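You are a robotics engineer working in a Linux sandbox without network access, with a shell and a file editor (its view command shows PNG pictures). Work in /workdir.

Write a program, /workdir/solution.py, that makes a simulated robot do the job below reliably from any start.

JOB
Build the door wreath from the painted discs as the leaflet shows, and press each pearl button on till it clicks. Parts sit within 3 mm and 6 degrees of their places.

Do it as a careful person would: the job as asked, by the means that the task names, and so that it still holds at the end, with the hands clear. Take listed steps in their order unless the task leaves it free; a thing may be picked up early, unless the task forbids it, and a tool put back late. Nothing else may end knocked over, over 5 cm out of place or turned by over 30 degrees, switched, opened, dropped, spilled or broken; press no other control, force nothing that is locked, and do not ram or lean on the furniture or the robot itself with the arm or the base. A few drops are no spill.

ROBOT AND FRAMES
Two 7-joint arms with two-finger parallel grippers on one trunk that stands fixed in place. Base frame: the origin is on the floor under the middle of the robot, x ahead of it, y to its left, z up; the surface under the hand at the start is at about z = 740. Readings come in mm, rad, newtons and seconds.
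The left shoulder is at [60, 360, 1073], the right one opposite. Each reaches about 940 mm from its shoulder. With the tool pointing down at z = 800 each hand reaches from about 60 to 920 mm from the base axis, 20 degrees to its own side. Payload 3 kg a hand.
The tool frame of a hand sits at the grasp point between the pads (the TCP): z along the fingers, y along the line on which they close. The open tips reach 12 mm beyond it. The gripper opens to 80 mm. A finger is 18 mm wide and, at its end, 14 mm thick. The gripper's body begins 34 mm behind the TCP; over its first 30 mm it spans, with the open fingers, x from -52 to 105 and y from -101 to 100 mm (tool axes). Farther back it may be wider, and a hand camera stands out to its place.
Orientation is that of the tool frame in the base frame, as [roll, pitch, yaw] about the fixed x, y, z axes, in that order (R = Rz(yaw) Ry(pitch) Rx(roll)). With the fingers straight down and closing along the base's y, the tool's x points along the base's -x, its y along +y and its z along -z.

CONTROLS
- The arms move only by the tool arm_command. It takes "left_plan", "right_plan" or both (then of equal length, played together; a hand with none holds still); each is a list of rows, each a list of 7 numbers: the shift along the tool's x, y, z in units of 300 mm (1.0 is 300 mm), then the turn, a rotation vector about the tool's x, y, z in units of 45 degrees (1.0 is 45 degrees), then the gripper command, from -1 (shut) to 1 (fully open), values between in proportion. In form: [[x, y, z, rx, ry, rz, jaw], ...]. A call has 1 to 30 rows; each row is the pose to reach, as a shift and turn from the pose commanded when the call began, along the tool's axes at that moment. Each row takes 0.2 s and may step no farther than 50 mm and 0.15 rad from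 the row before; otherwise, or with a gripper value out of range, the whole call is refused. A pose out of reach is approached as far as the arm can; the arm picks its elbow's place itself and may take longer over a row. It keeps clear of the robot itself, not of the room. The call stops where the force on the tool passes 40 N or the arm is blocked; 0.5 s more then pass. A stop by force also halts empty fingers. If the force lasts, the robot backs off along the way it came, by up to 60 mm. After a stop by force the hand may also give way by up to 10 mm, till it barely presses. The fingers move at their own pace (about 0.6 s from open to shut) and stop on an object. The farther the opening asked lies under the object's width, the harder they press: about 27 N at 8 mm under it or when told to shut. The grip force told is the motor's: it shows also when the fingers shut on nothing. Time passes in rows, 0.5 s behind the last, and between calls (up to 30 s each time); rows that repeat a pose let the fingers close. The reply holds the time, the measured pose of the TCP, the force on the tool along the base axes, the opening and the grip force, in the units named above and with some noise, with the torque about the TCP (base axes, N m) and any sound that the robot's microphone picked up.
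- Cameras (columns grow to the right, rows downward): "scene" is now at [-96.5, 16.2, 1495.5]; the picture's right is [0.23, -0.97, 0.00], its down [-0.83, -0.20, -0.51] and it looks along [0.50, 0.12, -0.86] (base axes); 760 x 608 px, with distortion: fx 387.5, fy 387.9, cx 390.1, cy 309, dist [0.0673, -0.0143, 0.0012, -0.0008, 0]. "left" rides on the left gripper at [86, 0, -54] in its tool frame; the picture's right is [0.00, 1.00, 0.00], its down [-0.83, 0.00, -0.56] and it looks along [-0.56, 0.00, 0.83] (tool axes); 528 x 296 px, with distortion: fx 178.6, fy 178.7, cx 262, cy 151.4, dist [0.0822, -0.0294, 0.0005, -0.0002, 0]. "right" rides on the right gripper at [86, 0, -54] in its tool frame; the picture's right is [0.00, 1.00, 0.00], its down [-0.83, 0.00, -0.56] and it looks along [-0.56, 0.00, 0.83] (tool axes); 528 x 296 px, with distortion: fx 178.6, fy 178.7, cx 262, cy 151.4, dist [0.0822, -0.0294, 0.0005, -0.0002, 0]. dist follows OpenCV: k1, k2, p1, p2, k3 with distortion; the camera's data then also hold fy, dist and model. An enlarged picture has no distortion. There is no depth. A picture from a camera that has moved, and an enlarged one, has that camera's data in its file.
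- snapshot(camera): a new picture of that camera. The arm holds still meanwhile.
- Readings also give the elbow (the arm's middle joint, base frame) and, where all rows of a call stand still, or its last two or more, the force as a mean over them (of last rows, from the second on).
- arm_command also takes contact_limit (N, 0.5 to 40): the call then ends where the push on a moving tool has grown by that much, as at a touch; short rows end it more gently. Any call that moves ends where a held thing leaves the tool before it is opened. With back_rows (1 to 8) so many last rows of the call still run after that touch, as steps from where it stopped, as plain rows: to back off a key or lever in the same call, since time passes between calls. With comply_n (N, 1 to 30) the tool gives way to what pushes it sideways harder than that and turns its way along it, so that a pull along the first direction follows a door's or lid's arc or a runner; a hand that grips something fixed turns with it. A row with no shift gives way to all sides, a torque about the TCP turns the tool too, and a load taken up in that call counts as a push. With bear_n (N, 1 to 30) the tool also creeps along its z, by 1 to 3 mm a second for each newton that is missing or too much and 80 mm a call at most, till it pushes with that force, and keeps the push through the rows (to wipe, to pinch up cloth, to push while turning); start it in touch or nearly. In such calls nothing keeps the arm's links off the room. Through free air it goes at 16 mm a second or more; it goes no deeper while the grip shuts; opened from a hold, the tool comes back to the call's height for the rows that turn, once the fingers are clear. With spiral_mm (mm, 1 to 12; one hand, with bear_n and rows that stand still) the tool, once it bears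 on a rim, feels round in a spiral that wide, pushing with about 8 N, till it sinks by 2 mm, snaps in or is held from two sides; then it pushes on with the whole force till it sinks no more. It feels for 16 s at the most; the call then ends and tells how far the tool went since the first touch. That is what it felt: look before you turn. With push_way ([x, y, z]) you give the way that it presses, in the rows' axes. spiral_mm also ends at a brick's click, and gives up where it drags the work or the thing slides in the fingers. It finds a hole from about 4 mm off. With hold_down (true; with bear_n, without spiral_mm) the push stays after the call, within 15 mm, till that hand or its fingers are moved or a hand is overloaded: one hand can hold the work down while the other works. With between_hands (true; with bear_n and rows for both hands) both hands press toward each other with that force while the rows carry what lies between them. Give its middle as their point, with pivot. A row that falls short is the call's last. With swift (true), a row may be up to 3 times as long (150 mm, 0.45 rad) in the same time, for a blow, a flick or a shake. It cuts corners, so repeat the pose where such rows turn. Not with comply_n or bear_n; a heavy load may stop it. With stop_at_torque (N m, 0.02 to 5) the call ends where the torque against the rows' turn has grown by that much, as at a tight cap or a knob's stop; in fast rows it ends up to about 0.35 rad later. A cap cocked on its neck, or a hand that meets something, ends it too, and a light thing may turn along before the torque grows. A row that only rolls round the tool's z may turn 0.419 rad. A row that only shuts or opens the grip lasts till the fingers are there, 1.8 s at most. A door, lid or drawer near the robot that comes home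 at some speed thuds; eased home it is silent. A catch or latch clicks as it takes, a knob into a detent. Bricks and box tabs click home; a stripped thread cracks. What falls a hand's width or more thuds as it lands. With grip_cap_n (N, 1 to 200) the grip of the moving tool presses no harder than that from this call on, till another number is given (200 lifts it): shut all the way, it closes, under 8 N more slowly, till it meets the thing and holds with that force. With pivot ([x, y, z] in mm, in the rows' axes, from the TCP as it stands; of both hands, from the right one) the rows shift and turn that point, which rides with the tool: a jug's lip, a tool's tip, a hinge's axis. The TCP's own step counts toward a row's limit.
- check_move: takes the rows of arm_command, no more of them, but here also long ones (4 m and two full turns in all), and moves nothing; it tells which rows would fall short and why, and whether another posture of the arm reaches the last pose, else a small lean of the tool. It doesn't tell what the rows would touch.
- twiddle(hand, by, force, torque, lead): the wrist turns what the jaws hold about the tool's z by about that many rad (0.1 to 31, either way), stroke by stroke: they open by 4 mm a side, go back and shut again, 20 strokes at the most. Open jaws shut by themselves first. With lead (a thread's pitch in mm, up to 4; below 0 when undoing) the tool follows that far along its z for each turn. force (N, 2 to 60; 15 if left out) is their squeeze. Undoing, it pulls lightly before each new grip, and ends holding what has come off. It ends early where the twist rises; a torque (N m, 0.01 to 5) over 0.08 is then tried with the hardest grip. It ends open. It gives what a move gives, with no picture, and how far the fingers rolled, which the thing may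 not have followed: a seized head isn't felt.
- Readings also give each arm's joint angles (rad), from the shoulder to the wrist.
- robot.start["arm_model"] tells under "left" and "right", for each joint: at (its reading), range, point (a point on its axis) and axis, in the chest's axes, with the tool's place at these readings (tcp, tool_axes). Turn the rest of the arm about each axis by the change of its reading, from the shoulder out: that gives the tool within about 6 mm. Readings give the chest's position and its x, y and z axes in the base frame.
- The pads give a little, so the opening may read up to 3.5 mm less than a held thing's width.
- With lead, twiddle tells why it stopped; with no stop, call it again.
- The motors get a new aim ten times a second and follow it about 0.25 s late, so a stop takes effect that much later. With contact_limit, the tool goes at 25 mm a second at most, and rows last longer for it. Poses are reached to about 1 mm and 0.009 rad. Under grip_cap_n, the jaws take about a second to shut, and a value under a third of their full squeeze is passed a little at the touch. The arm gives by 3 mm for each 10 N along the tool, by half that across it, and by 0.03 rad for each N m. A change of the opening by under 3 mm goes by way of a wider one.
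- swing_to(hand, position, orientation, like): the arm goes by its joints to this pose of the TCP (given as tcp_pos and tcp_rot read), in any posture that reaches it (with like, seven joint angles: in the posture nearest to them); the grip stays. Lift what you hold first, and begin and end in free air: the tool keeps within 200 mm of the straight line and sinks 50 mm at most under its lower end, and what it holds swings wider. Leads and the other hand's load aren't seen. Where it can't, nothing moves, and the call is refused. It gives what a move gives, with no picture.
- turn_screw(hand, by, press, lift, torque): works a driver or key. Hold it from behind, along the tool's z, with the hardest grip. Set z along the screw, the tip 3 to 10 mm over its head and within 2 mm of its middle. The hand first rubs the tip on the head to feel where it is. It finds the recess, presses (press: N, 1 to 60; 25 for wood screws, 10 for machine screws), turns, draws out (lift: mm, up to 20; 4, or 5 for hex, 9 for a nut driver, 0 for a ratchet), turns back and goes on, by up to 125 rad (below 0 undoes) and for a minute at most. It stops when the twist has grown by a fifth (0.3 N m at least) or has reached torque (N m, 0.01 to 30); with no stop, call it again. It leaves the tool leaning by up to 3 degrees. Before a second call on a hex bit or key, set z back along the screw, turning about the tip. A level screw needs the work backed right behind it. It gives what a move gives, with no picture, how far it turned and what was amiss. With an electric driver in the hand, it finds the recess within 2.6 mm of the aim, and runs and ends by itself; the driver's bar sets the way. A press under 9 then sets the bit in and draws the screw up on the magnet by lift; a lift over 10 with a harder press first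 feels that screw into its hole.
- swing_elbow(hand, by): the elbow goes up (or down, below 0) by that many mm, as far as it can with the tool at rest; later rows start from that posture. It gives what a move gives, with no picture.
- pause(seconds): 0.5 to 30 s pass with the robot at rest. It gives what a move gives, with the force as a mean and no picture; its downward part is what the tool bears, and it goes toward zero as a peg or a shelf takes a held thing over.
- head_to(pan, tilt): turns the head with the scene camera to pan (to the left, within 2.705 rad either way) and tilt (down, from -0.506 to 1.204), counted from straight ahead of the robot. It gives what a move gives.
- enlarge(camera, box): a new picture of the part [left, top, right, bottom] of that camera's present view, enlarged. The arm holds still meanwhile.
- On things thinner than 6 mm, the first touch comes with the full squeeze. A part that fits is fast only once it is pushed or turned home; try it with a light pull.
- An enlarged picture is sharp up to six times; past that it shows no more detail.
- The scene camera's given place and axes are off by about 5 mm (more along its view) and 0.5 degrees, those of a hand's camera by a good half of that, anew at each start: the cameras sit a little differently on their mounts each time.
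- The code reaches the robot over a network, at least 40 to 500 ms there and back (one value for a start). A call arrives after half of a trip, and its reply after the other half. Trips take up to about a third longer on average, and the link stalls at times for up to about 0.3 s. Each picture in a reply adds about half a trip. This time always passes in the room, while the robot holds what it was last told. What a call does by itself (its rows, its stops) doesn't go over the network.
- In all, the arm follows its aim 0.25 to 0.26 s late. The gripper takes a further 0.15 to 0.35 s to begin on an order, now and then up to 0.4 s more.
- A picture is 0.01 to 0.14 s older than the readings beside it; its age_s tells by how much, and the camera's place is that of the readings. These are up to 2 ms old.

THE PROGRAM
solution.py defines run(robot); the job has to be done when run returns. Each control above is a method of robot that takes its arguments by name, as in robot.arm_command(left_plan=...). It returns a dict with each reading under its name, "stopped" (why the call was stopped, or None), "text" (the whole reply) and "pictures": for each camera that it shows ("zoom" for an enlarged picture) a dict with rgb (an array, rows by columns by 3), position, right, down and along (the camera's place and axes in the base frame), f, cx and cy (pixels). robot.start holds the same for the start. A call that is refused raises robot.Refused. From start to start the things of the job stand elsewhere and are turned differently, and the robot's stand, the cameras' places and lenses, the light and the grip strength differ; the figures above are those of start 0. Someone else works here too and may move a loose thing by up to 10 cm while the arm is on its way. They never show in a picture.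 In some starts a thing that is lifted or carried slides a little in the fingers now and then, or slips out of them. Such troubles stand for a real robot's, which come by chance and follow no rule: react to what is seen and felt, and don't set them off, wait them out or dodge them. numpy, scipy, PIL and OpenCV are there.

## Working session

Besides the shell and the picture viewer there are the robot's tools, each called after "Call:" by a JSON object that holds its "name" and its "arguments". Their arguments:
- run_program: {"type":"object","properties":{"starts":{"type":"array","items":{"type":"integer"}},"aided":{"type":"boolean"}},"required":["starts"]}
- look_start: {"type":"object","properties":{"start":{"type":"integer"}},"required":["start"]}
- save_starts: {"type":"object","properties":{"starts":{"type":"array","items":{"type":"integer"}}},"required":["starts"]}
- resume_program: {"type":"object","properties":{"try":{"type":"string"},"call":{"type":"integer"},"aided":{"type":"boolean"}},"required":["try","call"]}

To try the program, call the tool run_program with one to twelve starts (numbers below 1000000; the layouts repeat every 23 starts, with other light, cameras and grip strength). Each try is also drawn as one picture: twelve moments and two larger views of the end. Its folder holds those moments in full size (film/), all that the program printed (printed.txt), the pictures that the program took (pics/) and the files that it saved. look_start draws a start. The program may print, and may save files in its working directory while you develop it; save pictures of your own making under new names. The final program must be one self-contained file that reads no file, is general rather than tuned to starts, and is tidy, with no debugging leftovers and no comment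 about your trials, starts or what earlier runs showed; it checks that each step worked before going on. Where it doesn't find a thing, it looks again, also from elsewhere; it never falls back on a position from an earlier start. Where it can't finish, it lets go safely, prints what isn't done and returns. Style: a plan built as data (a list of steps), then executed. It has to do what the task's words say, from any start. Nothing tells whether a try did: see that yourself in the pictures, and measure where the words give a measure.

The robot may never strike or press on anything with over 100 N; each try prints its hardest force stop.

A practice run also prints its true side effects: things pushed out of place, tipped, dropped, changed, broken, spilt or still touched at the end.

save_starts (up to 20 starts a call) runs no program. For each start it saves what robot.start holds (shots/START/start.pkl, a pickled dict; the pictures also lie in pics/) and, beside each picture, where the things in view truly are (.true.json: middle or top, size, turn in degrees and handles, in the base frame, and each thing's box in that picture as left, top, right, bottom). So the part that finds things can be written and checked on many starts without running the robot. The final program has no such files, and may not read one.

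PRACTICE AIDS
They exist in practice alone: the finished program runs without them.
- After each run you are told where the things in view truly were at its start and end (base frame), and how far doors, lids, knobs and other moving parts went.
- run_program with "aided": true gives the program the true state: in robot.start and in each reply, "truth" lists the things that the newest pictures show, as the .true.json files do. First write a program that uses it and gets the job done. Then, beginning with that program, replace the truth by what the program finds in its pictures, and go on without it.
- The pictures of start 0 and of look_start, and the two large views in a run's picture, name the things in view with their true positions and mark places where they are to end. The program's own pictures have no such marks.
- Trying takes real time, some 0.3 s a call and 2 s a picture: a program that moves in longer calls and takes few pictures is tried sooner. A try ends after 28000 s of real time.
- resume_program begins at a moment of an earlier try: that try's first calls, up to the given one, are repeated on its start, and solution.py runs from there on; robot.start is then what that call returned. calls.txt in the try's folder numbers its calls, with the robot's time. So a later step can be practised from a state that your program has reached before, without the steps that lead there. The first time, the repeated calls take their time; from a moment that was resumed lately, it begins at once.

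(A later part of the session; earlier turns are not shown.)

```bash
cd /workdir; cat src/e_hands.py
```

```text
# ------------------------------------------------------------------------------------ hands

CAMERA = np.array([86.0, 0, -54])
FINGERTIP = 12.3
FINGER_BOXES = np.array([[(-10, -0.7, -11), (10, 15, 12)], [(-12, 6, -40), (12, 27, -9)]])
FINGER_BALLS = np.array([*product((-8, 0, 8), (1, 7, 13), [FINGERTIP - 1], [1]),
                         *product((-7, 7), (2, 12), (4, -5), [2.5]), (0, 13, -16, 10), (0, 17, -28, 11)])
BODY_BALLS = np.array([*product((-17, 17), np.linspace(-93, 93, 15), [-44.5], [12]),
                       *product([0], np.linspace(-84, 84, 11), [-54.5], [22]),
                       *product([0], np.linspace(-72, 72, 5), [-88], [36]),
                       *product([-48], (-13, 0, 13), (-50, -66, -82), [7]),
                       (91, 0, -68, 23), (60, 0, -84, 12), (0, 62, -135, 40), (0, -78, -120, 22),
                       *product([0], [0], (-135, -175, -215, -255), [50])])
UPPER_ARM, FOREARM, WRIST_OFFSET, TOOL_LENGTH = 326.6, 392.8, 88.0, 207.0
RESTS = np.array([(330, 130, 20), (360, 65, 20), (380, 0, 20)])  # ahead of, outside and over the shoulder
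SAFE_HEIGHT = TABLE_HEIGHT + 95  # the hands cross the table no lower than this


def hand_balls(opening):
    """Balls (x, y, z, radius) in the tool frame that together cover the gripper."""
    finger = FINGER_BALLS + [0, opening / 2, 0, 0]
    return np.vstack([finger, finger * [1, -1, 1, 1], BODY_BALLS])


def lowest_point(tools, opening):
    balls = hand_balls(opening)
    return (placed(tools, balls[:, :3])[..., 2] - balls[:, 3]).min(-1)


class Arm:
    """The joints of one arm."""

    def __init__(self, start, name):
        model = start["arm_model"][name]
        self.zero, self.ranges = np.array(model["at"]), np.array(model["range"])
        self.points, self.axes = np.add(model["point"], start["chest position"]), unit(np.array(model["axis"]))
        self.tool = shift(np.add(model["tcp"], start["chest position"]))
        self.tool[:3, :3] = np.transpose(model["tool_axes"])

    def chain(self, joints):
        """The tool pose, and the Jacobian in metres and radians."""
        links = shift(self.points) @ turn(self.axes, np.degrees(joints - self.zero)) @ shift(-self.points)
        links = np.array(list(accumulate(links, np.matmul)))
        points, axes = placed(links, self.points[:, None])[:, 0], dot(links[:, :3, :3], self.axes[:, None])
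        tool = links[-1] @ self.tool
        return tool, np.c_[np.cross(axes, spot(tool) - points) / 1000, axes].T

    def toward(self, joints, goal, shares=(0.35, 0.5, 1)):
        """The joints after the least motion that takes the tool to a pose nearby, as the robot moves."""
        for share in shares:
            tool, jacobian = self.chain(joints)
            error = np.r_[(spot(goal) - spot(tool)) / 1000, rotation_vector(goal @ inv(tool))]
            joints = joints + share * jacobian.T @ np.linalg.solve(jacobian @ jacobian.T + 1e-5 * np.eye(6), error)
        return joints

    def eased(self, joints):
        """The joints a step nearer to elbow up, wrist unrolled and off the limits; the tool stays."""
        tool, jacobian = self.chain(joints)
        idle = np.linalg.svd(jacobian)[2][-1]
        rolls = np.array([0, 0, 1.5, 0, 1, 0, 0])
        excess = joints - np.clip(joints, *(self.ranges + [0.2, -0.2]).T)
        slope, bend = idle @ (rolls * joints + 20 * excess), idle ** 2 @ (rolls + 20 * (excess != 0))
        return self.toward(joints - idle * np.clip(slope / (bend + 0.1), -0.25, 0.25), tool, [1])

    def can_follow(self, joints, poses):
        """Whether the arm gets through the poses within its limits and without flipping its wrist."""
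        least, most = min(self.leeway(joints) - 0.02, 0.03), max(abs(joints[4]) + 0.1, 1.4)
        for pose in poses:
            joints = self.eased(self.toward(joints, pose))
            if self.leeway(joints) < least or abs(joints[4]) > most:
                return False
        return True

    def leeway(self, joints):
        """How far the joints are from the nearest limit."""
        return min((joints - self.ranges[:, 0]).min(), (self.ranges[:, 1] - joints).min())


class Hand(Camera):
    """One arm with its gripper and camera."""

    def __init__(self, robot, name, world):
        super().__init__(robot, name)
        self.world = world
        self.arm = Arm(robot.start, name)
        self.shoulder, self.twist_range = self.arm.points[0], np.degrees(self.arm.ranges[6])
        self.lens = inv(self.tool_pose(robot.start)) @ self.placement
        self.read(robot.start)
        self.aim = self.pose  # the pose that is commanded; rows count from it
        self.rest = self.joints  # a plain posture to return to
        self.jaw = self.opening  # the opening that is asked for
        self.held = None  # the part in the fingers, with its pose in the tool frame
        self.mishaps = []  # tool poses at which something went wrong

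    def tool_pose(self, reply):
        pose = shift(reply[self.name + "_tcp_pos"])
        pose[:3, :3] = Rotation.from_euler("xyz", reply[self.name + "_tcp_rot"]).as_matrix()
        return pose

    def read(self, reply):
        self.pose = self.tool_pose(reply)
        self.placement = self.pose @ self.lens
        self.opening = reply[self.name + "_gripper_width"]
        self.joints = np.array(reply[self.name + "_joint angles"])
        return reply

    def enlarge(self, corner, size):
        view = super().enlarge(corner, size)
        self.placement = view.given
        self.pose = view.tool = view.given @ inv(self.lens)
        return view

    def posture(self, tools):
        """With the elbow up: the wrists, elbows and last joint angles, and how far within reach."""
        fingers = tools[..., :3, 2]
        bend = spot(tools) - TOOL_LENGTH * fingers
        forearm = away = unit((bend - self.shoulder) * [1, 1, 0])
        for _ in range(4):
            outward = forearm + 0.6 * away
            outward = unit(outward - dot(outward, fingers)[..., None] * fingers)
            wrist = bend - WRIST_OFFSET * outward
            reach = norm(wrist - self.shoulder, axis=-1, keepdims=True)
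            ahead = (wrist - self.shoulder) / reach
            side = unit(np.cross(Z, ahead))
            run = np.minimum((reach ** 2 + UPPER_ARM ** 2 - FOREARM ** 2) / (2 * reach), UPPER_ARM)
            elbow = self.shoulder + run * ahead + np.sqrt(abs(UPPER_ARM ** 2 - run ** 2)) * np.cross(ahead, side)
            forearm = unit(wrist - elbow)
            forearm = unit(forearm + 0.215 * np.cross(side, forearm))
        middle = self.twist_range.mean()
        twist = np.degrees(np.arctan2(-dot(outward, tools[..., :3, 1]), -dot(outward, tools[..., :3, 0])))
        twist = (twist - middle + 180) % 360 - 180 + middle
        sideways = unit(np.cross(fingers, away))
        flexion = dot(forearm, np.cross(sideways, fingers)) - 0.3 * abs(dot(forearm, sideways))
        spare = np.min([(708 - reach[..., 0]) / 40, (reach[..., 0] - 240) / 60, (flexion + 0.05) / 0.4,
                        (np.ptp(self.twist_range) / 2 - 14 - abs(twist - middle)) / 20], axis=0)
        return wrist, elbow, twist, spare

    def reaches(self, tools):
        return self.posture(tools)[3] > 0

    def clearance(self, tools, solids, opening=None, loaded=False):
        """How far hand and arm stay from the solids at each tool pose, up to 15 mm."""
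        balls = [hand_balls(self.opening if opening is None else opening)]
        if loaded and self.held:
            kind = self.held.kind
            rim = placed(self.held.pose, polar(kind.span, np.arange(0, 360, 15)))
            balls += [np.c_[rim, np.full(len(rim), 4)], [[*self.held.middle, np.hypot(kind.radius, kind.height / 2)]]]
        balls = np.vstack(balls)
        wrist, elbow = self.posture(tools)[:2]
        arm = np.stack([wrist + (elbow - wrist) * share for share in (0, 0.25, 0.5, 0.75, 1)], -2)
        gaps = distance(solids, np.concatenate([placed(tools, balls[:, :3]), arm], -2), 95)
        return np.minimum((gaps - np.r_[balls[:, 3], [80] * 5]).min(-1), 15)

    def coordinates(self, tools):
        """Tool poses as position, twist and lean. The twist is the yaw as the wrist has to turn it."""
        fingers = tools[..., :3, 2]
        lean = unit(np.cross(-Z, fingers)) * angle_between(-Z, fingers)[..., None]
        twist = heading(-(turn(lean, -1) @ tools)[..., :3, 0]) - heading(spot(tools) - self.shoulder)
        twist = twist + 360 * np.round((self.posture(tools)[2] - twist) / 360)
        return np.concatenate([spot(tools), twist[..., None], lean[..., :2]], -1)

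    def poses(self, keys):
        """The tool poses that have these coordinates."""
        yaws = keys[..., 3] + heading(keys[..., :3] - self.shoulder)
        return shift(keys[..., :3]) @ turn(keys[..., 4:] @ np.eye(2, 3), 1) @ fingers_down(yaws)

    def effort(self, tools, start=None):
        """Roughly the seconds that it takes to get to each pose, and more for an awkward one."""
        change = self.coordinates(tools) - self.coordinates(self.pose if start is None else start)
        cost = np.maximum(norm(change[..., :3], axis=-1) / 200, norm(change[..., 3:], axis=-1) / 37)
        for mishap in self.mishaps:
            near = norm(spot(tools) - spot(mishap), axis=-1) < 40
            cost += near * np.maximum(60 - turn_between(mishap, tools), 0) / 6
        return cost + 2 * np.maximum(1 - self.posture(tools)[3], 0)

    def interpolate(self, keys, step, degrees=7.5):
        """Tool poses along straight legs between coordinates, without the first."""
        rows = []
        for start, end in zip(keys, keys[1:]):
            shares = np.linspace(0, 1, 25)
            fine = self.poses(start + np.outer(shares, end - start))
            run = np.r_[0, np.cumsum(np.maximum(norm(np.diff(spot(fine), axis=0), axis=1) / step,
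                                                turn_between(fine[:-1], fine[1:]) / degrees))]
            marks = np.linspace(0, run[-1], int(np.ceil(run[-1] - 1e-3)) + 1)[1:]
            rows += list(start + np.outer(np.interp(marks, run, shares), end - start))
        return self.poses(np.array(rows or keys[-1:]))

    def route(self, goal, detours=True):
        """Poses that lead to the goal: up, across as low as is safe, and down. None if there are none."""
        start, end = self.coordinates(self.aim), self.coordinates(goal)
        solids, hubs = self.world.solids(), [None]
        if detours:
            places = placed(self.world.table, grid((-120, 0, 100), np.arange(-450, 451, 100)))
            lengths = norm((places - start[:3])[:, :2], axis=1) + norm((places - end[:3])[:, :2], axis=1)
            roomy = [self.shoulder + polar(470, heading(key[:3] - self.shoulder)) for key in (end, start)]
            hubs += [end, start, *roomy, *places[np.argsort(lengths)[:10]]]
        lowest = max(min(start[2], end[2]), SAFE_HEIGHT)
        heights = [lowest] + [h for h in TABLE_HEIGHT + np.array([120, 160, 230, 330]) if h > lowest + 5]
        options = [(hub, height) for hub in hubs for height in heights]
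        ranks = [rank * 25 + height for rank in range(len(hubs)) for height in heights]
        for hub, height in (options[k] for k in np.argsort(ranks, kind="stable")):
            up, over = start.copy(), end.copy()
            up[2], over[2] = max(up[2], height), max(over[2], height)
            across = [up, over]
            if hub is not None:
                across[1:1] = [np.r_[hub[:2], max(up[2], over[2]), key[3], 0, 0] for key in (up, over)]
            path = np.concatenate([self.interpolate([up], 1), self.interpolate(across, 12, 5)])
            spare = self.posture(path)[3]
            if spare.min() < min(0, spare[0] - 0.1):
                continue
            gaps = self.clearance(path, solids, loaded=True)
            if gaps.min() > min(12, gaps[0] - 0.5, gaps[-1] - 0.5) and (gaps[5:-5] > 5).all():
                path = self.interpolate([start, *across, end], 30 if self.held else 45)
                if self.arm.can_follow(self.joints, path):
                    return path
        return None

    def follow(self, poses, **options):
        """Move through the poses, 0.2 s each, and come to rest; the reply of the last call."""
        for first in range(0, len(poses), 27):
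            part = poses[first:first + 27]
            fast = norm(spot(part[-1]) - spot(part[-2] if len(part) > 1 else self.aim)) > 8
            steps = inv(self.aim) @ np.array([*part, *[part[-1]] * (2 * fast)])
            rows = np.c_[spot(steps) / 300, rotation_vector(steps) / (np.pi / 4),
                         np.full(len(steps), np.clip(self.jaw / 40 - 1, -1, 1))]
            reply = self.read(self.robot.arm_command(**{self.name + "_plan": rows.tolist()}, **options))
            astray = norm(spot(self.pose) - spot(part[-1])) > 4 or turn_between(self.pose, part[-1]) > 2.5
            self.aim = blend(part[-1], self.pose, 1 if reply["stopped"] or astray else 0.25)
            if reply["stopped"]:
                break
        return reply

    def glide(self, goal, step=30, **options):
        """Move straight to a pose nearby."""
        return self.follow(self.interpolate([self.coordinates(self.aim), self.coordinates(goal)], step), **options)

    def travel(self, goals):
        """Go round the obstacles to the first of the goals that has a way to it, if need be by way of a rest."""
        for rested in (False, True):
            if rested:
                self.recover()
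            for detours, goal in product((False, True), goals):
                path = self.route(goal, detours)
                if path is not None:
                    return self.traverse(path)
        raise Setback(f"the {self.name} hand found no way")

    def traverse(self, path):
        """Follow a route, halting high up to mend the posture where the arm would drift out of it."""
        arm, goal = self.arm, path[-1]
        while len(path):
            drifting = planned = self.joints
            for count, pose in enumerate(path, 1):
                drifting, planned = arm.toward(drifting, pose), arm.eased(arm.toward(planned, pose))
                drift = norm(drifting - planned)
                strays = drift > 1 or (drift > 0.15 and arm.leeway(drifting) < min(0.12, arm.leeway(planned)))
                if strays and pose[2, 3] > SAFE_HEIGHT - 1:
                    break
            stopped = self.follow(path[:count])["stopped"]
            if stopped or norm(spot(self.pose) - spot(pose)) > 12:
                self.mishaps.append(goal)
                raise Setback(f"the {self.name} hand did not arrive: {stopped or 'the arm fell short'}")
            if strays and pose[2, 3] > SAFE_HEIGHT - 1:
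                self.swing(planned, self.aim)
            path = path[count:]

    def swing(self, joints, pose=None):
        """Change to another posture in small steps; if a pose is given, the tool keeps to it."""
        for like in np.linspace(self.joints, joints, int(norm(joints - self.joints) / 0.65) + 2)[1:]:
            tool = self.arm.chain(like)[0] if pose is None else pose
            angles = Rotation.from_matrix(tool[:3, :3]).as_euler("xyz")
            self.read(self.robot.swing_to(hand=self.name, position=spot(tool).tolist(),
                                          orientation=angles.tolist(), like=like.tolist()))
            self.aim = self.pose

    def recover(self):
        """Go up and, if that way is clear, by the joints to the posture of rest."""
        self.rise(max(TABLE_HEIGHT + 180 - self.aim[2, 3], 0), step=20)
        tools = np.array([self.arm.chain(joints)[0] for joints in np.linspace(self.joints, self.rest, 40)])
        gaps = self.clearance(tools, self.world.solids(), loaded=True)
        if gaps.min() > min(14, gaps[0] - 0.5):
            self.swing(self.rest)

    def move(self, goal, step=30):
        """Move straight to a pose nearby, through free air."""
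        if self.glide(goal, step)["stopped"]:
            raise Setback(f"the {self.name} hand was stopped")

    def touch(self, goal, newtons, step=3):
        """Move slowly toward a pose until something resists; how far is left to go, and the reply."""
        way = unit(spot(goal) - spot(self.aim))
        reply = self.glide(goal, step, contact_limit=newtons)
        return dot(spot(goal) - spot(self.pose), way), reply

    def set_jaw(self, opening):
        self.jaw = opening
        self.follow(np.array([self.aim]))

    def rise(self, height, step=10):
        self.move(shift(Z * height) @ self.aim, step)

    def release(self, height=35):
        """Open just enough to let go, and draw the fingers up."""
        self.held = None
        self.set_jaw(min(self.opening + 11, 80))
        self.rise(height)

    def withdraw(self):
        """Go up and back to before the shoulder, while nothing is known of the bench."""
        start, end = self.coordinates(self.aim), self.coordinates(shift(self.shoulder + RESTS[-1]) @ fingers_down())
        self.follow(self.interpolate([start, np.r_[start[:2], max(start[2], end[2]), start[3:]], end], 45))
        self.rest = self.joints

    def park(self):
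        """Go to rest, high and out of the other hand's way."""
        rests = shift(self.shoulder + RESTS * [1, np.sign(self.shoulder[1]), 1]) @ fingers_down()
        rests = rests[self.clearance(rests, self.world.solids()) > 10]
        if not (norm(spot(rests[:1]) - spot(self.pose), axis=1) < 10).any():
            self.travel(rests)

    def vantages(self, point, distance_wanted, slant, aim=(34, 0), unlike=(), but=None):
        """Tool poses from which the camera sees the point, best first.

        Slant is the wanted angle of the line of sight from the vertical; aim is that line's angle
        from the fingers and to the side. Lines near those in unlike are avoided.
        """
        yaw = heading(-self.pose[:3, 0])
        yaws, pitches, ranges = np.array(list(product(
            yaw + np.arange(0, 360, 15), (-20, -10, 0, 10, 20, 30), (1, 1.3, 1.7)))).T
        tools = fingers_down(yaws, pitches)
        sights = placed(tools, spot(turn(Y, -aim[0]) @ turn(X, aim[1]) @ shift(Z))[None])[:, 0]
        eyes = point - sights * (ranges * distance_wanted)[:, None]
        tools = shift(eyes) @ tools @ shift(-CAMERA)
        spare = self.posture(tools)[3]
        cost = self.effort(tools) + abs(angle_between(sights, -Z) - slant) / 8 + 8 * (ranges - 1)
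        for eye in unlike:
            cost += np.maximum(45 - angle_between(eye - point, -sights), 0) / 5
        order = [k for k in np.argsort(cost) if spare[k] > 0 and tools[k, 2, 3] > TABLE_HEIGHT + 65]
        if not order:
            return tools[:0]
        tools, eyes, cost = tools[order], eyes[order], cost[order]
        lines = point + (eyes - point)[:, None] * np.geomspace(0.1, 0.9, 14)[:, None]
        cost += np.maximum(10 - distance(self.world.obstacles(but), lines, 10).min(1), 0) / 2
        order = np.argsort(cost)
        return tools[order][self.clearance(tools[order], self.world.solids(), loaded=True) > 10]

    def look(self, point, span, distance_wanted=140, slant=35, **options):
        """Move the camera to where it sees the point well, and take a picture."""
        self.travel(self.vantages(point, distance_wanted, slant, **options)[:12])
        return self.photograph(point, span)

    def calibrate(self, part):
        """Find how the camera really sits on the hand, from looks at a disc from all sides."""
        shape, slack = part.kind.shape, (FREE, FREE, FREE, 5, 5, FREE)
        views, seen, pose = [], [], part.pose
        for distance_wanted, slant, aim in ((220, 5, (30, 0)), (140, 35, (34, 0)), (150, 52, (34, 0)),
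                                            (190, 35, (10, 28)), (190, 35, (10, -28)), (140, 25, (34, 0))):
            views.append(self.look(spot(pose), 140 if views else 210, distance_wanted, slant, aim=aim,
                                   unlike=[view.eye for view in views], but=part))
            found, fit = locate(shape, views[-1:], [pose], 16 if seen else 40, 2, slack)
            if fit < 0.5:
                raise Setback(f"the {self.name} camera lost sight of the {part.kind.name}")
            seen.append(spot(found))
            pose = found if len(seen) == 1 else pose
        system = np.vstack([np.c_[np.eye(3), -view.camera[:3, :3]] for view in views] + [np.eye(3, 6, 3) / 5])
        solution = np.linalg.lstsq(system, np.r_[np.ravel(seen), 0, 0, 0], rcond=None)[0]
        self.mount = self.mount @ shift(solution[3:])
        pose = shift(solution[:3] - spot(pose)) @ pose
        pose = refine(shape, pose, views, (3, 3, 2, 2, 1.5, 1, 1, 0.7), slack, calibrate=self)
        for drop in pose[2, 3] - TABLE_HEIGHT - np.array([0, BOARD_TOP]):
            if abs(drop) < 4 and tilt(pose) < 1.5:
                self.mount = self.mount @ shift(drop * self.lens[2, :3])
                pose = refine(shape, shift(-Z * drop) @ pose, views, (2, 1.5, 1, 1, 0.7),
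                              (FREE, FREE, FIXED, 5, 5, FREE), calibrate=self)
        if min(agreement(shape, pose, [view], 0.4) for view in views) < 0.5:
            self.mount = np.eye(4)
            raise Setback(f"the {self.name} camera's looks at the {part.kind.name} disagree")
        part.pose = pose
```

```bash
cd /workdir; cat src/f_finding.py src/g_survey.py
```

```text
# ---------------------------------------------------------------------------------- finding


def flat_leans(kind):
    """The leans and their bearings in which a part can rest on a flat surface."""
    if kind.span:
        return [(0, 0)]
    lying = [(90, bearing) for bearing in range(0, 180 if kind.reversible else 360, 12)]
    return [(0, 0)] + lying + ([] if kind.reversible else [(180, 0)])


def propped_leans(kind):
    """The leans and their bearings in which a part may be propped up by something."""
    if kind.span:
        return list(product([14 if kind.keyed else 7], range(0, 360, 60)))
    return list(product((20, 40, 65) if kind.reversible else (20, 40, 65, 115, 140), range(0, 360, 30)))


def resting_poses(kind, leans, point, eye, level):
    """The poses of a part that is seen from the eye at the point and rests on a surface at the level."""
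    leans, bearings, yaws = np.array([(*lean, yaw) for lean in leans
                                      for yaw in (range(0, 360, 12) if kind.keyed else [0])]).T
    turns = turn(polar(1, bearings + 90), leans) @ turn(Z, yaws) @ shift(-Z * kind.height / 2)
    sight = (eye - point) / (eye - point)[2]
    return shift(point + np.outer(level - kind.lowest(turns) - point[2], sight)) @ turns


def hues(rgb):
    """Redness and blueness: the logarithms of red and of blue over green."""
    return np.log((rgb[..., 0] + 8) / (rgb[..., 1] + 8)), np.log((rgb[..., 2] + 8) / (rgb[..., 1] + 8))


PETAL_HUES = {RED: (0.9, -0.14), PINK: (0.31, 0.12), VIOLET: (0.22, 0.38),
              WHITE: (-0.01, -0.04), BLUE: (-0.33, 0.21), YELLOW: (0.1, -0.62)}


def petal_misfit(kind, hue):
    """How far a hue is from that of a disc's petals, which may look paler or stronger."""
    wanted = np.array(PETAL_HUES[kind])
    return norm(hue - wanted * np.clip(hue @ wanted / (wanted @ wanted), 0.7, 1.3))


def coloured(kind, red, blue):
    """Whether hues suit the paint of a small part."""
    return {SHORT: (red > 0.12) & (red < 0.55) & (blue < -0.08) & (blue > -0.5),
            TALL: (red < -0.18) & (blue < -0.12),
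            PEARL: (abs(red) < 0.2) & (blue > -0.35) & (blue < 0.12),
            BOW: (red > 0.55) & (blue > -0.2) & (blue < 0.25),
            BUTTERFLY: (red > 0.25) & (blue < -0.55)}[kind]


class Overhead:
    """A view redrawn as seen from straight above, on a grid of cells just over the table."""

    def __init__(self, view, centre, half, cell, slant=55):
        self.cell = cell
        xs, ys = (np.arange(-h, h, cell) + c for c, h in zip(centre, half))
        self.points = np.stack(np.broadcast_arrays(xs[:, None], ys, TABLE_HEIGHT + 13), -1)
        self.rgb = sample(cv2.GaussianBlur(view.rgb, (0, 0), 0.6), view.project(self.points))
        self.seen = view.shows(self.points) & (angle_between(view.eye - self.points, Z) < slant)
        self.red, self.blue = hues(self.rgb)
        grey = self.seen & (abs(self.red) < 0.2) & (abs(self.blue) < 0.2) & (self.rgb[..., 1] > 70)
        if grey.any():
            view.source.cast = np.array([np.median(self.red[grey]) + 0.03, np.median(self.blue[grey])])
        self.red, self.blue = self.red - view.source.cast[0], self.blue - view.source.cast[1]
        self.light = np.log(self.rgb.max(-1) + 8)

    def mean(self, image, inner, outer):
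        """The image's mean over a ring round each cell."""
        marks = np.arange(-(outer // self.cell), outer // self.cell + 1) * self.cell
        radii = np.hypot(marks[:, None], marks)
        ring = ((radii >= inner) & (radii <= outer)).astype(np.float32)
        return cv2.filter2D(image.astype(np.float32), -1, ring / ring.sum())

    def peaks(self, response, least, apart):
        """The strongest places of a response, with their strengths."""
        response = np.where(self.seen, response, 0).astype(np.float32)
        found = []
        while response.max() > least and len(found) < 12:
            cell = np.unravel_index(response.argmax(), response.shape)
            found.append((self.points[cell], response[cell]))
            cv2.circle(response, (int(cell[1]), int(cell[0])), int(apart / self.cell), 0, -1)
        return found

    def rings(self):
        green = coloured(TALL, self.red, self.blue) & self.seen
        return self.peaks(self.mean(green, RING_INNER + 5, RING_OUTER - 5) - self.mean(green, 0, RING_INNER - 15)
                          - self.mean(green, RING_OUTER + 10, RING_OUTER + 25), 0.3, 200)

    def discs(self):
        """Places that have a disc's black rim round them."""
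        rim = self.mean(self.light, 53, 59)
        return self.peaks(np.minimum(self.mean(self.light, 20, 45), self.mean(self.light, 63, 70)) - rim, 0.3, 70)

    def blobs(self, kind):
        """Places with a patch of the kind's colour and size."""
        if kind is PEARL:
            pale = np.log(self.rgb[..., 2] + 8)
            soft, step = self.mean(pale, 0, 3), 13 / self.cell
            around = [np.roll(soft, np.round(offset[:2]).astype(int), (0, 1))
                      for offset in polar(step, np.arange(0, 360, 30))]
            rise = self.mean(pale, 0, 5) - np.sort(around, axis=0)[-3]
            return self.peaks(rise * (self.mean(coloured(kind, self.red, self.blue), 0, 5) > 0.6), 0.04, 15)
        paint = coloured(kind, self.red, self.blue) & self.seen
        if kind.span:
            return self.peaks(self.mean(paint, 0, 38) - self.mean(paint, 48, 56), 0.06, 70)
        if kind is SHORT:
            paint &= self.light < self.mean(self.light, 16, 35) - 0.15
        return self.peaks(self.mean(paint, 0, 11) - 0.7 * self.mean(paint, 22, 28), 0.3, 20)


GOOD_FIT, POOR_FIT = 0.55, 0.42
SEAT_GAP = 2.5
TILES = grid([70], (400, 0, -400))  # of the scene camera's pictures, on the table
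STATIONS = grid((-90, 170), (450, 150, -150, -450))  # where the hands look for hidden parts


class Surveyor:
    """Finds the things on the bench and keeps the world up to date."""

    def __init__(self, robot, world):
        self.world = world
        self.head = Head(robot)
        self.hands = [Hand(robot, name, world) for name in ("left", "right")]
        self.calibrated = False
        self.mirages = []  # places where a close look showed no part

    def use(self, hand):
        """The hand, with the other one out of its way."""
        for other in self.hands:
            if other is not hand:
                other.park()
        return hand

    def nearest_hand(self, point):
        return min(self.hands, key=lambda hand: norm(hand.shoulder - point))

    def survey(self):
        """Find the fixtures and the loose parts afresh."""
        if self.world.table is None:
            self.find_bench()
        if not self.calibrated:
            self.calibrate()
        known = [part.middle for part in self.world.parts]
        self.scan_from_above(KINDS)
        lost = [point for point in known if all(norm(part.middle - point) > 15 for part in self.world.parts)]
        for station in [*lost[:3], *placed(self.world.table, STATIONS)]:
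            if not any(self.world.missing(kind) for kind in KINDS):
                return
            hand = self.use(self.nearest_hand(station))
            goals = hand.vantages(station, 300, 15, aim=(22, 0))[:12]
            if len(goals):
                hand.travel(goals)
                self.scan(hand.photograph(station, 400), station, KINDS)
        self.mirages.clear()

    def find_bench(self):
        """Look about for the ring, and take the table and the leaflet from there."""
        for hand in self.hands:
            hand.withdraw()
        for target in polar(550, np.array([15, -30, 60, -75]), TABLE_HEIGHT):
            if self.find_ring(self.head.face(target), target):
                world = self.world
                self.place_table(self.head.face(spot(world.wreath.pose)), shift(spot(world.wreath.pose)))
                world.leaflet = world.table @ shift(X * LEAFLET_AHEAD)
                return
        raise Setback("the ring is not to be seen")

    def find_ring(self, view, centre):
        """Whether the ring is found, wherever it lies in the view."""
        wreath = self.world.wreath
        overhead = Overhead(view, centre, (450, 750), 4, 75)
        places = [point for point, _ in overhead.rings()[:3]]
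        if wreath.pose is not None:
            places.insert(0, spot(wreath.pose))
        for place in places:
            near = view.source.photograph(place, 520)
            guesses = shift((*place[:2], TABLE_HEIGHT)) @ turn(Z, np.arange(0, 360, 4))
            pose, fit = locate(wreath.shape(), [near], guesses, 120 if wreath.mounted() else 32, 4, ON_TABLE)
            if fit > GOOD_FIT:
                wreath.pose = pose
                return True
        return False

    @staticmethod
    def fixture(shape, views, guess, radius, least):
        pose, fit = locate(shape, views, guess @ turn(Z, np.arange(-12, 13, 2)), radius, 4, ON_TABLE)
        if fit < least:
            raise Setback("the bench does not look as expected")
        return pose

    def place_table(self, view, guess):
        self.world.table = self.fixture(TABLE, [view], guess, 130, POOR_FIT)

    def scan_from_above(self, kinds):
        """Find the fixtures, and parts of the kinds, with the scene camera."""
        world, head = self.world, self.head
        whole = self.find_wreath()
        self.place_table(whole, world.table)
        world.leaflet = self.fixture(LEAFLET, [whole], world.table @ shift(X * LEAFLET_AHEAD), 130, 0.25)
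        centres = placed(world.table, TILES)
        tiles = [head.photograph(centre, 600) for centre in centres]
        world.boards = [self.fixture(BOARD, [tile], world.table @ shift(place), 110, 0.25)
                        for tile, place in zip(tiles[::2], BOARD_PLACES)]
        world.parts = []
        for tile, centre in zip(tiles, centres):
            self.scan(tile, centre, kinds)
        return tiles

    def calibrate(self):
        """Calibrate each hand's camera on a disc, and the scene camera on both of these discs."""
        self.head.mount = np.eye(4)
        tiles = self.scan_from_above(DISCS)
        discs, seen = [], []
        for hand in self.hands:
            handy = hand.shoulder * [0, 0.6, 0] + 520 * X + TABLE_HEIGHT * Z
            choices = [part for part in self.world.parts if part not in discs]
            if not choices:
                raise Setback("too few discs are to be seen")
            discs.append(min(choices, key=lambda part: norm(part.middle - handy) + 20 * tilt(part.pose)
                             + 300 * self.doubted(part.middle)))
            seen.append(discs[-1].middle)
            try:
                self.use(hand).calibrate(discs[-1])
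            except Setback:
                self.mirages.append(seen[-1])
                raise
        self.head.align(np.array(seen), np.array([part.middle for part in discs]))
        both = Shape(2.5, [placed(part.pose, solid) for part in discs for solid in part.kind.shape.solids])
        refine(both, np.eye(4), tiles, (4, 3, 2, 1, 1), [FIXED] * 6, calibrate=self.head)
        if min(agreement(part.kind.shape, part.pose, tiles, 1) for part in discs) < GOOD_FIT:
            raise Setback("the cameras disagree about the discs")
        self.calibrated, self.world.doubt, self.mirages = True, 3.0, []

    def doubted(self, point):
        return sum(norm((point - mirage)[:2]) < 15 for mirage in self.mirages)

    def scan(self, view, centre, kinds):
        """Add the parts of the kinds that the view hints at and an enlarged picture bears out."""
        world, overhead = self.world, Overhead(view, centre, (300, 300), 1.5, 55 if view.tool is not None else 70)
        wanted = [kind for kind in DISCS if kind in kinds and world.missing(kind)]
        if wanted:
            found = list(self.sightings(view, overhead.discs(), wanted[0]))
            misfits = [[petal_misfit(kind, self.petal_hue(part, near)) for kind in wanted] for part, near in found]
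            for row, column in zip(*linear_sum_assignment(np.reshape(misfits, (-1, len(wanted))))):
                if misfits[row][column] < 0.2:
                    world.parts.append(Part(wanted[column], found[row][0].pose, found[row][0].fit))
        for kind in (BOW, BUTTERFLY, TALL, SHORT, PEARL):
            if kind in kinds and (world.loose(kind) or world.missing(kind)):
                for part, _ in self.sightings(view, overhead.blobs(kind), kind):
                    world.parts.append(part)
                    if world.missing(kind) < 0:
                        world.parts.remove(min(world.loose(kind), key=lambda other: other.fit))

    def sightings(self, view, hints, kind):
        """The new parts of the kind at the hinted places, each with its enlarged picture."""
        world = self.world
        for point, _ in hints:
            known = world.surroundings() + world.things()
            if not world.on_table(point[None])[0] or world.hidden(point, view.eye, known):
                continue
            near = view.source.photograph(point, 2.4 * kind.extent + 30)
            part = self.examine(kind, [near], point, 8 + kind.span / 4)
            if part.fit > POOR_FIT and not (self.calibrated and self.doubted(part.middle)):
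                yield part, near

    @staticmethod
    def petal_hue(part, view):
        """The hue of a disc's petals, from the sectors that show their dark rim."""
        petals, rim = (np.array([view.colours(placed(part.pose, circle(radius, 1))) for radius in radii])
                       for radii in (range(22, 46, 3), (56, 57, 58)))
        contrast = petals.max(-1).mean(0) / (rim.max(-1).mean(0) + 8)
        shown = contrast >= min(1.4, np.median(contrast[contrast >= np.median(contrast)]))
        return np.median(hues(petals[:, shown].reshape(-1, 3)), axis=1) - view.source.cast

    def examine(self, kind, views, point, radius, but=None):
        """The part of the kind that best explains the views near the point."""
        world, eye, step = self.world, views[-1].eye, 2 if kind.span else 1
        levels, options = world.levels(point, but), []
        for level in levels:
            guesses = resting_poses(kind, flat_leans(kind), point, eye, level)
            pose, fit = locate(kind.shape, views, guesses, radius, step, LEVEL)
            drop = kind.lowest(pose) - level
            pose = refine(kind.shape, shift(-Z * drop) @ pose, views, (2.5, 1.5, 1, 0.7), ON_TABLE)
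            odd = abs(drop) > 2.5 or not world.bears(Part(kind, pose), level, but)
            options.append((fit - 0.12 * odd, Part(kind, pose, fit)))
        guesses = np.concatenate([resting_poses(kind, propped_leans(kind), point, eye, level) for level in levels])
        pose, fit = locate(kind.shape, views, guesses, radius, step, LOOSE, keep=5)
        options.append((fit - (0.07 if kind.span or views[-1].tool is not None else 0.13), Part(kind, pose, fit)))
        part = max(options, key=lambda option: option[0])[1]
        if kind.reversible and tilt(part.pose) > 90:
            part.pose = part.pose @ shift(Z * kind.height) @ turn(X, 180)
        return part

    def measure(self, hand, part):
        """Look at a part from close by, until two looks agree on how it lies."""
        kind, seen, views, eyes = part.kind, part.middle, [], []
        for _ in range(4):
            view = hand.look(part.middle, 2.2 * kind.extent + 35, unlike=eyes, but=part)
            eyes.append(view.eye)
            found = self.examine(kind, views[-1:] + [view], part.middle, 14, but=part)
            if kind in DISCS and min(DISCS, key=lambda disc: petal_misfit(disc, self.petal_hue(found, view))) is not kind:
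                found.fit = 0
            if found.fit > POOR_FIT:
                as_before = max(tilt(found.pose), tilt(part.pose)) < 1 and norm(found.middle - part.middle) < 3
                part.pose, part.fit = found.pose, found.fit
                if found.fit > GOOD_FIT and (views or as_before):
                    part.measured = True
                    return
                views.append(view)
            elif views:
                views.clear()
            elif len(eyes) > 1:
                break
        self.world.parts.remove(part)
        self.mirages.append(seen)
        raise Setback(f"the {kind.name} is not where it was seen")

    @staticmethod
    def confirm(hand, part):
        """Check, from just over a part, that it is still there, and trim its place."""
        view = hand.photograph(part.middle, 2.2 * part.kind.extent + 20)
        slack = (FREE, FREE, 0.05, FIXED, FIXED, FREE if part.kind.keyed else FIXED)
        pose, fit = locate(part.kind.shape, [view], [part.pose], 4, 1, slack)
        if fit < POOR_FIT:
            raise Setback(f"the {part.kind.name} has moved")
        part.pose = pose

    @staticmethod
    def check_grip(hand):
        """See how the held part really sits between the fingers."""
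        part, kind = hand.held, hand.held.kind
        view = hand.photograph(placed(hand.pose, part.middle[None])[0], 1.3 * kind.extent + 30)
        closing = hand.pose[:3, 1]
        down = unit(closing * closing[2] - Z)
        axes, spin = np.column_stack([np.cross(down, closing), down, closing]), FREE if kind.keyed else 0.5
        slid = shift(np.outer((0, 2, 4, 7), down)) @ hand.pose @ part.pose
        pose, fit = locate(kind.shape, [view], slid, 0, 1, (0.35, 3, 0.3, 0.5, spin, 1.5), axes)
        swung = shift(part.middle) @ turn(Y, np.array([0, -5, 5, -10, 10, -20, 20, -35, 35])) @ shift(-part.middle)
        other, other_fit = locate(kind.shape, [view], hand.pose @ swung @ part.pose, 8, 1, (1, 1, 0.3, 0.5, spin, 5), axes)
        if max(fit, other_fit) < POOR_FIT:
            raise Setback(f"the {kind.name} sits badly in the fingers")
        part.pose = inv(hand.pose) @ (other if other_fit > fit + 0.08 else pose)

    def check_peg(self, hand, peg):
        """Measure the peg with the camera of the hand that is about to use it; whether it is there."""
        wreath = self.world.wreath
        if peg.square:
            self.track_wreath(hand)
        view = hand.photograph((wreath.tip(peg) + spot(wreath.seat(peg))) / 2, 60)
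        slack = (FREE, FREE, FIXED, FIXED, FIXED, FIXED)
        pose, fit = locate(wreath.peg_shape(peg), [view], [wreath.pose], 6, 0.7, slack)
        if fit > POOR_FIT:
            wreath.pose = pose
        return fit > POOR_FIT

    def seat_gap(self, hand, kind, peg):
        """How far over the peg's seat a part of the kind sits, or None; a doubt needs a second look."""
        wreath, eyes, gaps = self.world.wreath, [], []
        for _ in range(3):
            if eyes or norm(spot(hand.pose) - wreath.tip(peg)) > 80:
                hand.travel(hand.vantages(wreath.tip(peg), 140, 35, unlike=eyes)[:12])
            self.track_wreath(hand)
            seat = wreath.seat(peg)
            view = hand.photograph(spot(seat) + Z * kind.height / 2, 2.2 * kind.extent + 35)
            eyes.append(view.eye)
            slack = (0.5, 0.5, FREE, 1, 1, FREE if kind.keyed else FIXED)
            pose, fit = locate(kind.shape, [view], shift(np.outer((0, 2, 4, 7, 11), Z)) @ seat, 1, 1, slack)
            offset = spot(pose) - spot(seat)
            if fit > POOR_FIT and norm(offset[:2]) < 2.5 and turn_between(seat, pose) < 5:
                gaps.append(offset[2])
                if abs(gaps[-1]) < SEAT_GAP or len(gaps) > 1:
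                    return gaps[-1]
        return None

    def track_wreath(self, hand):
        """Follow small shifts and turns of the wreath, in a wide picture from where the hand is."""
        wreath = self.world.wreath
        view = hand.enlarge(np.zeros(2), hand.frame)
        guesses = wreath.pose @ turn(Z, np.arange(-4, 5))
        pose, fit = locate(wreath.shape(), [view], guesses, 9, 1.5, ON_TABLE, keep=3)
        if fit > POOR_FIT:
            wreath.pose = pose

    def find_wreath(self):
        """Look for the wreath with the scene camera, with both hands out of the way."""
        self.use(None)
        whole = self.head.enlarge(np.zeros(2), self.head.frame)
        if not self.find_ring(whole, spot(self.world.table)):
            raise Setback("the ring is not to be seen")
        return whole
```

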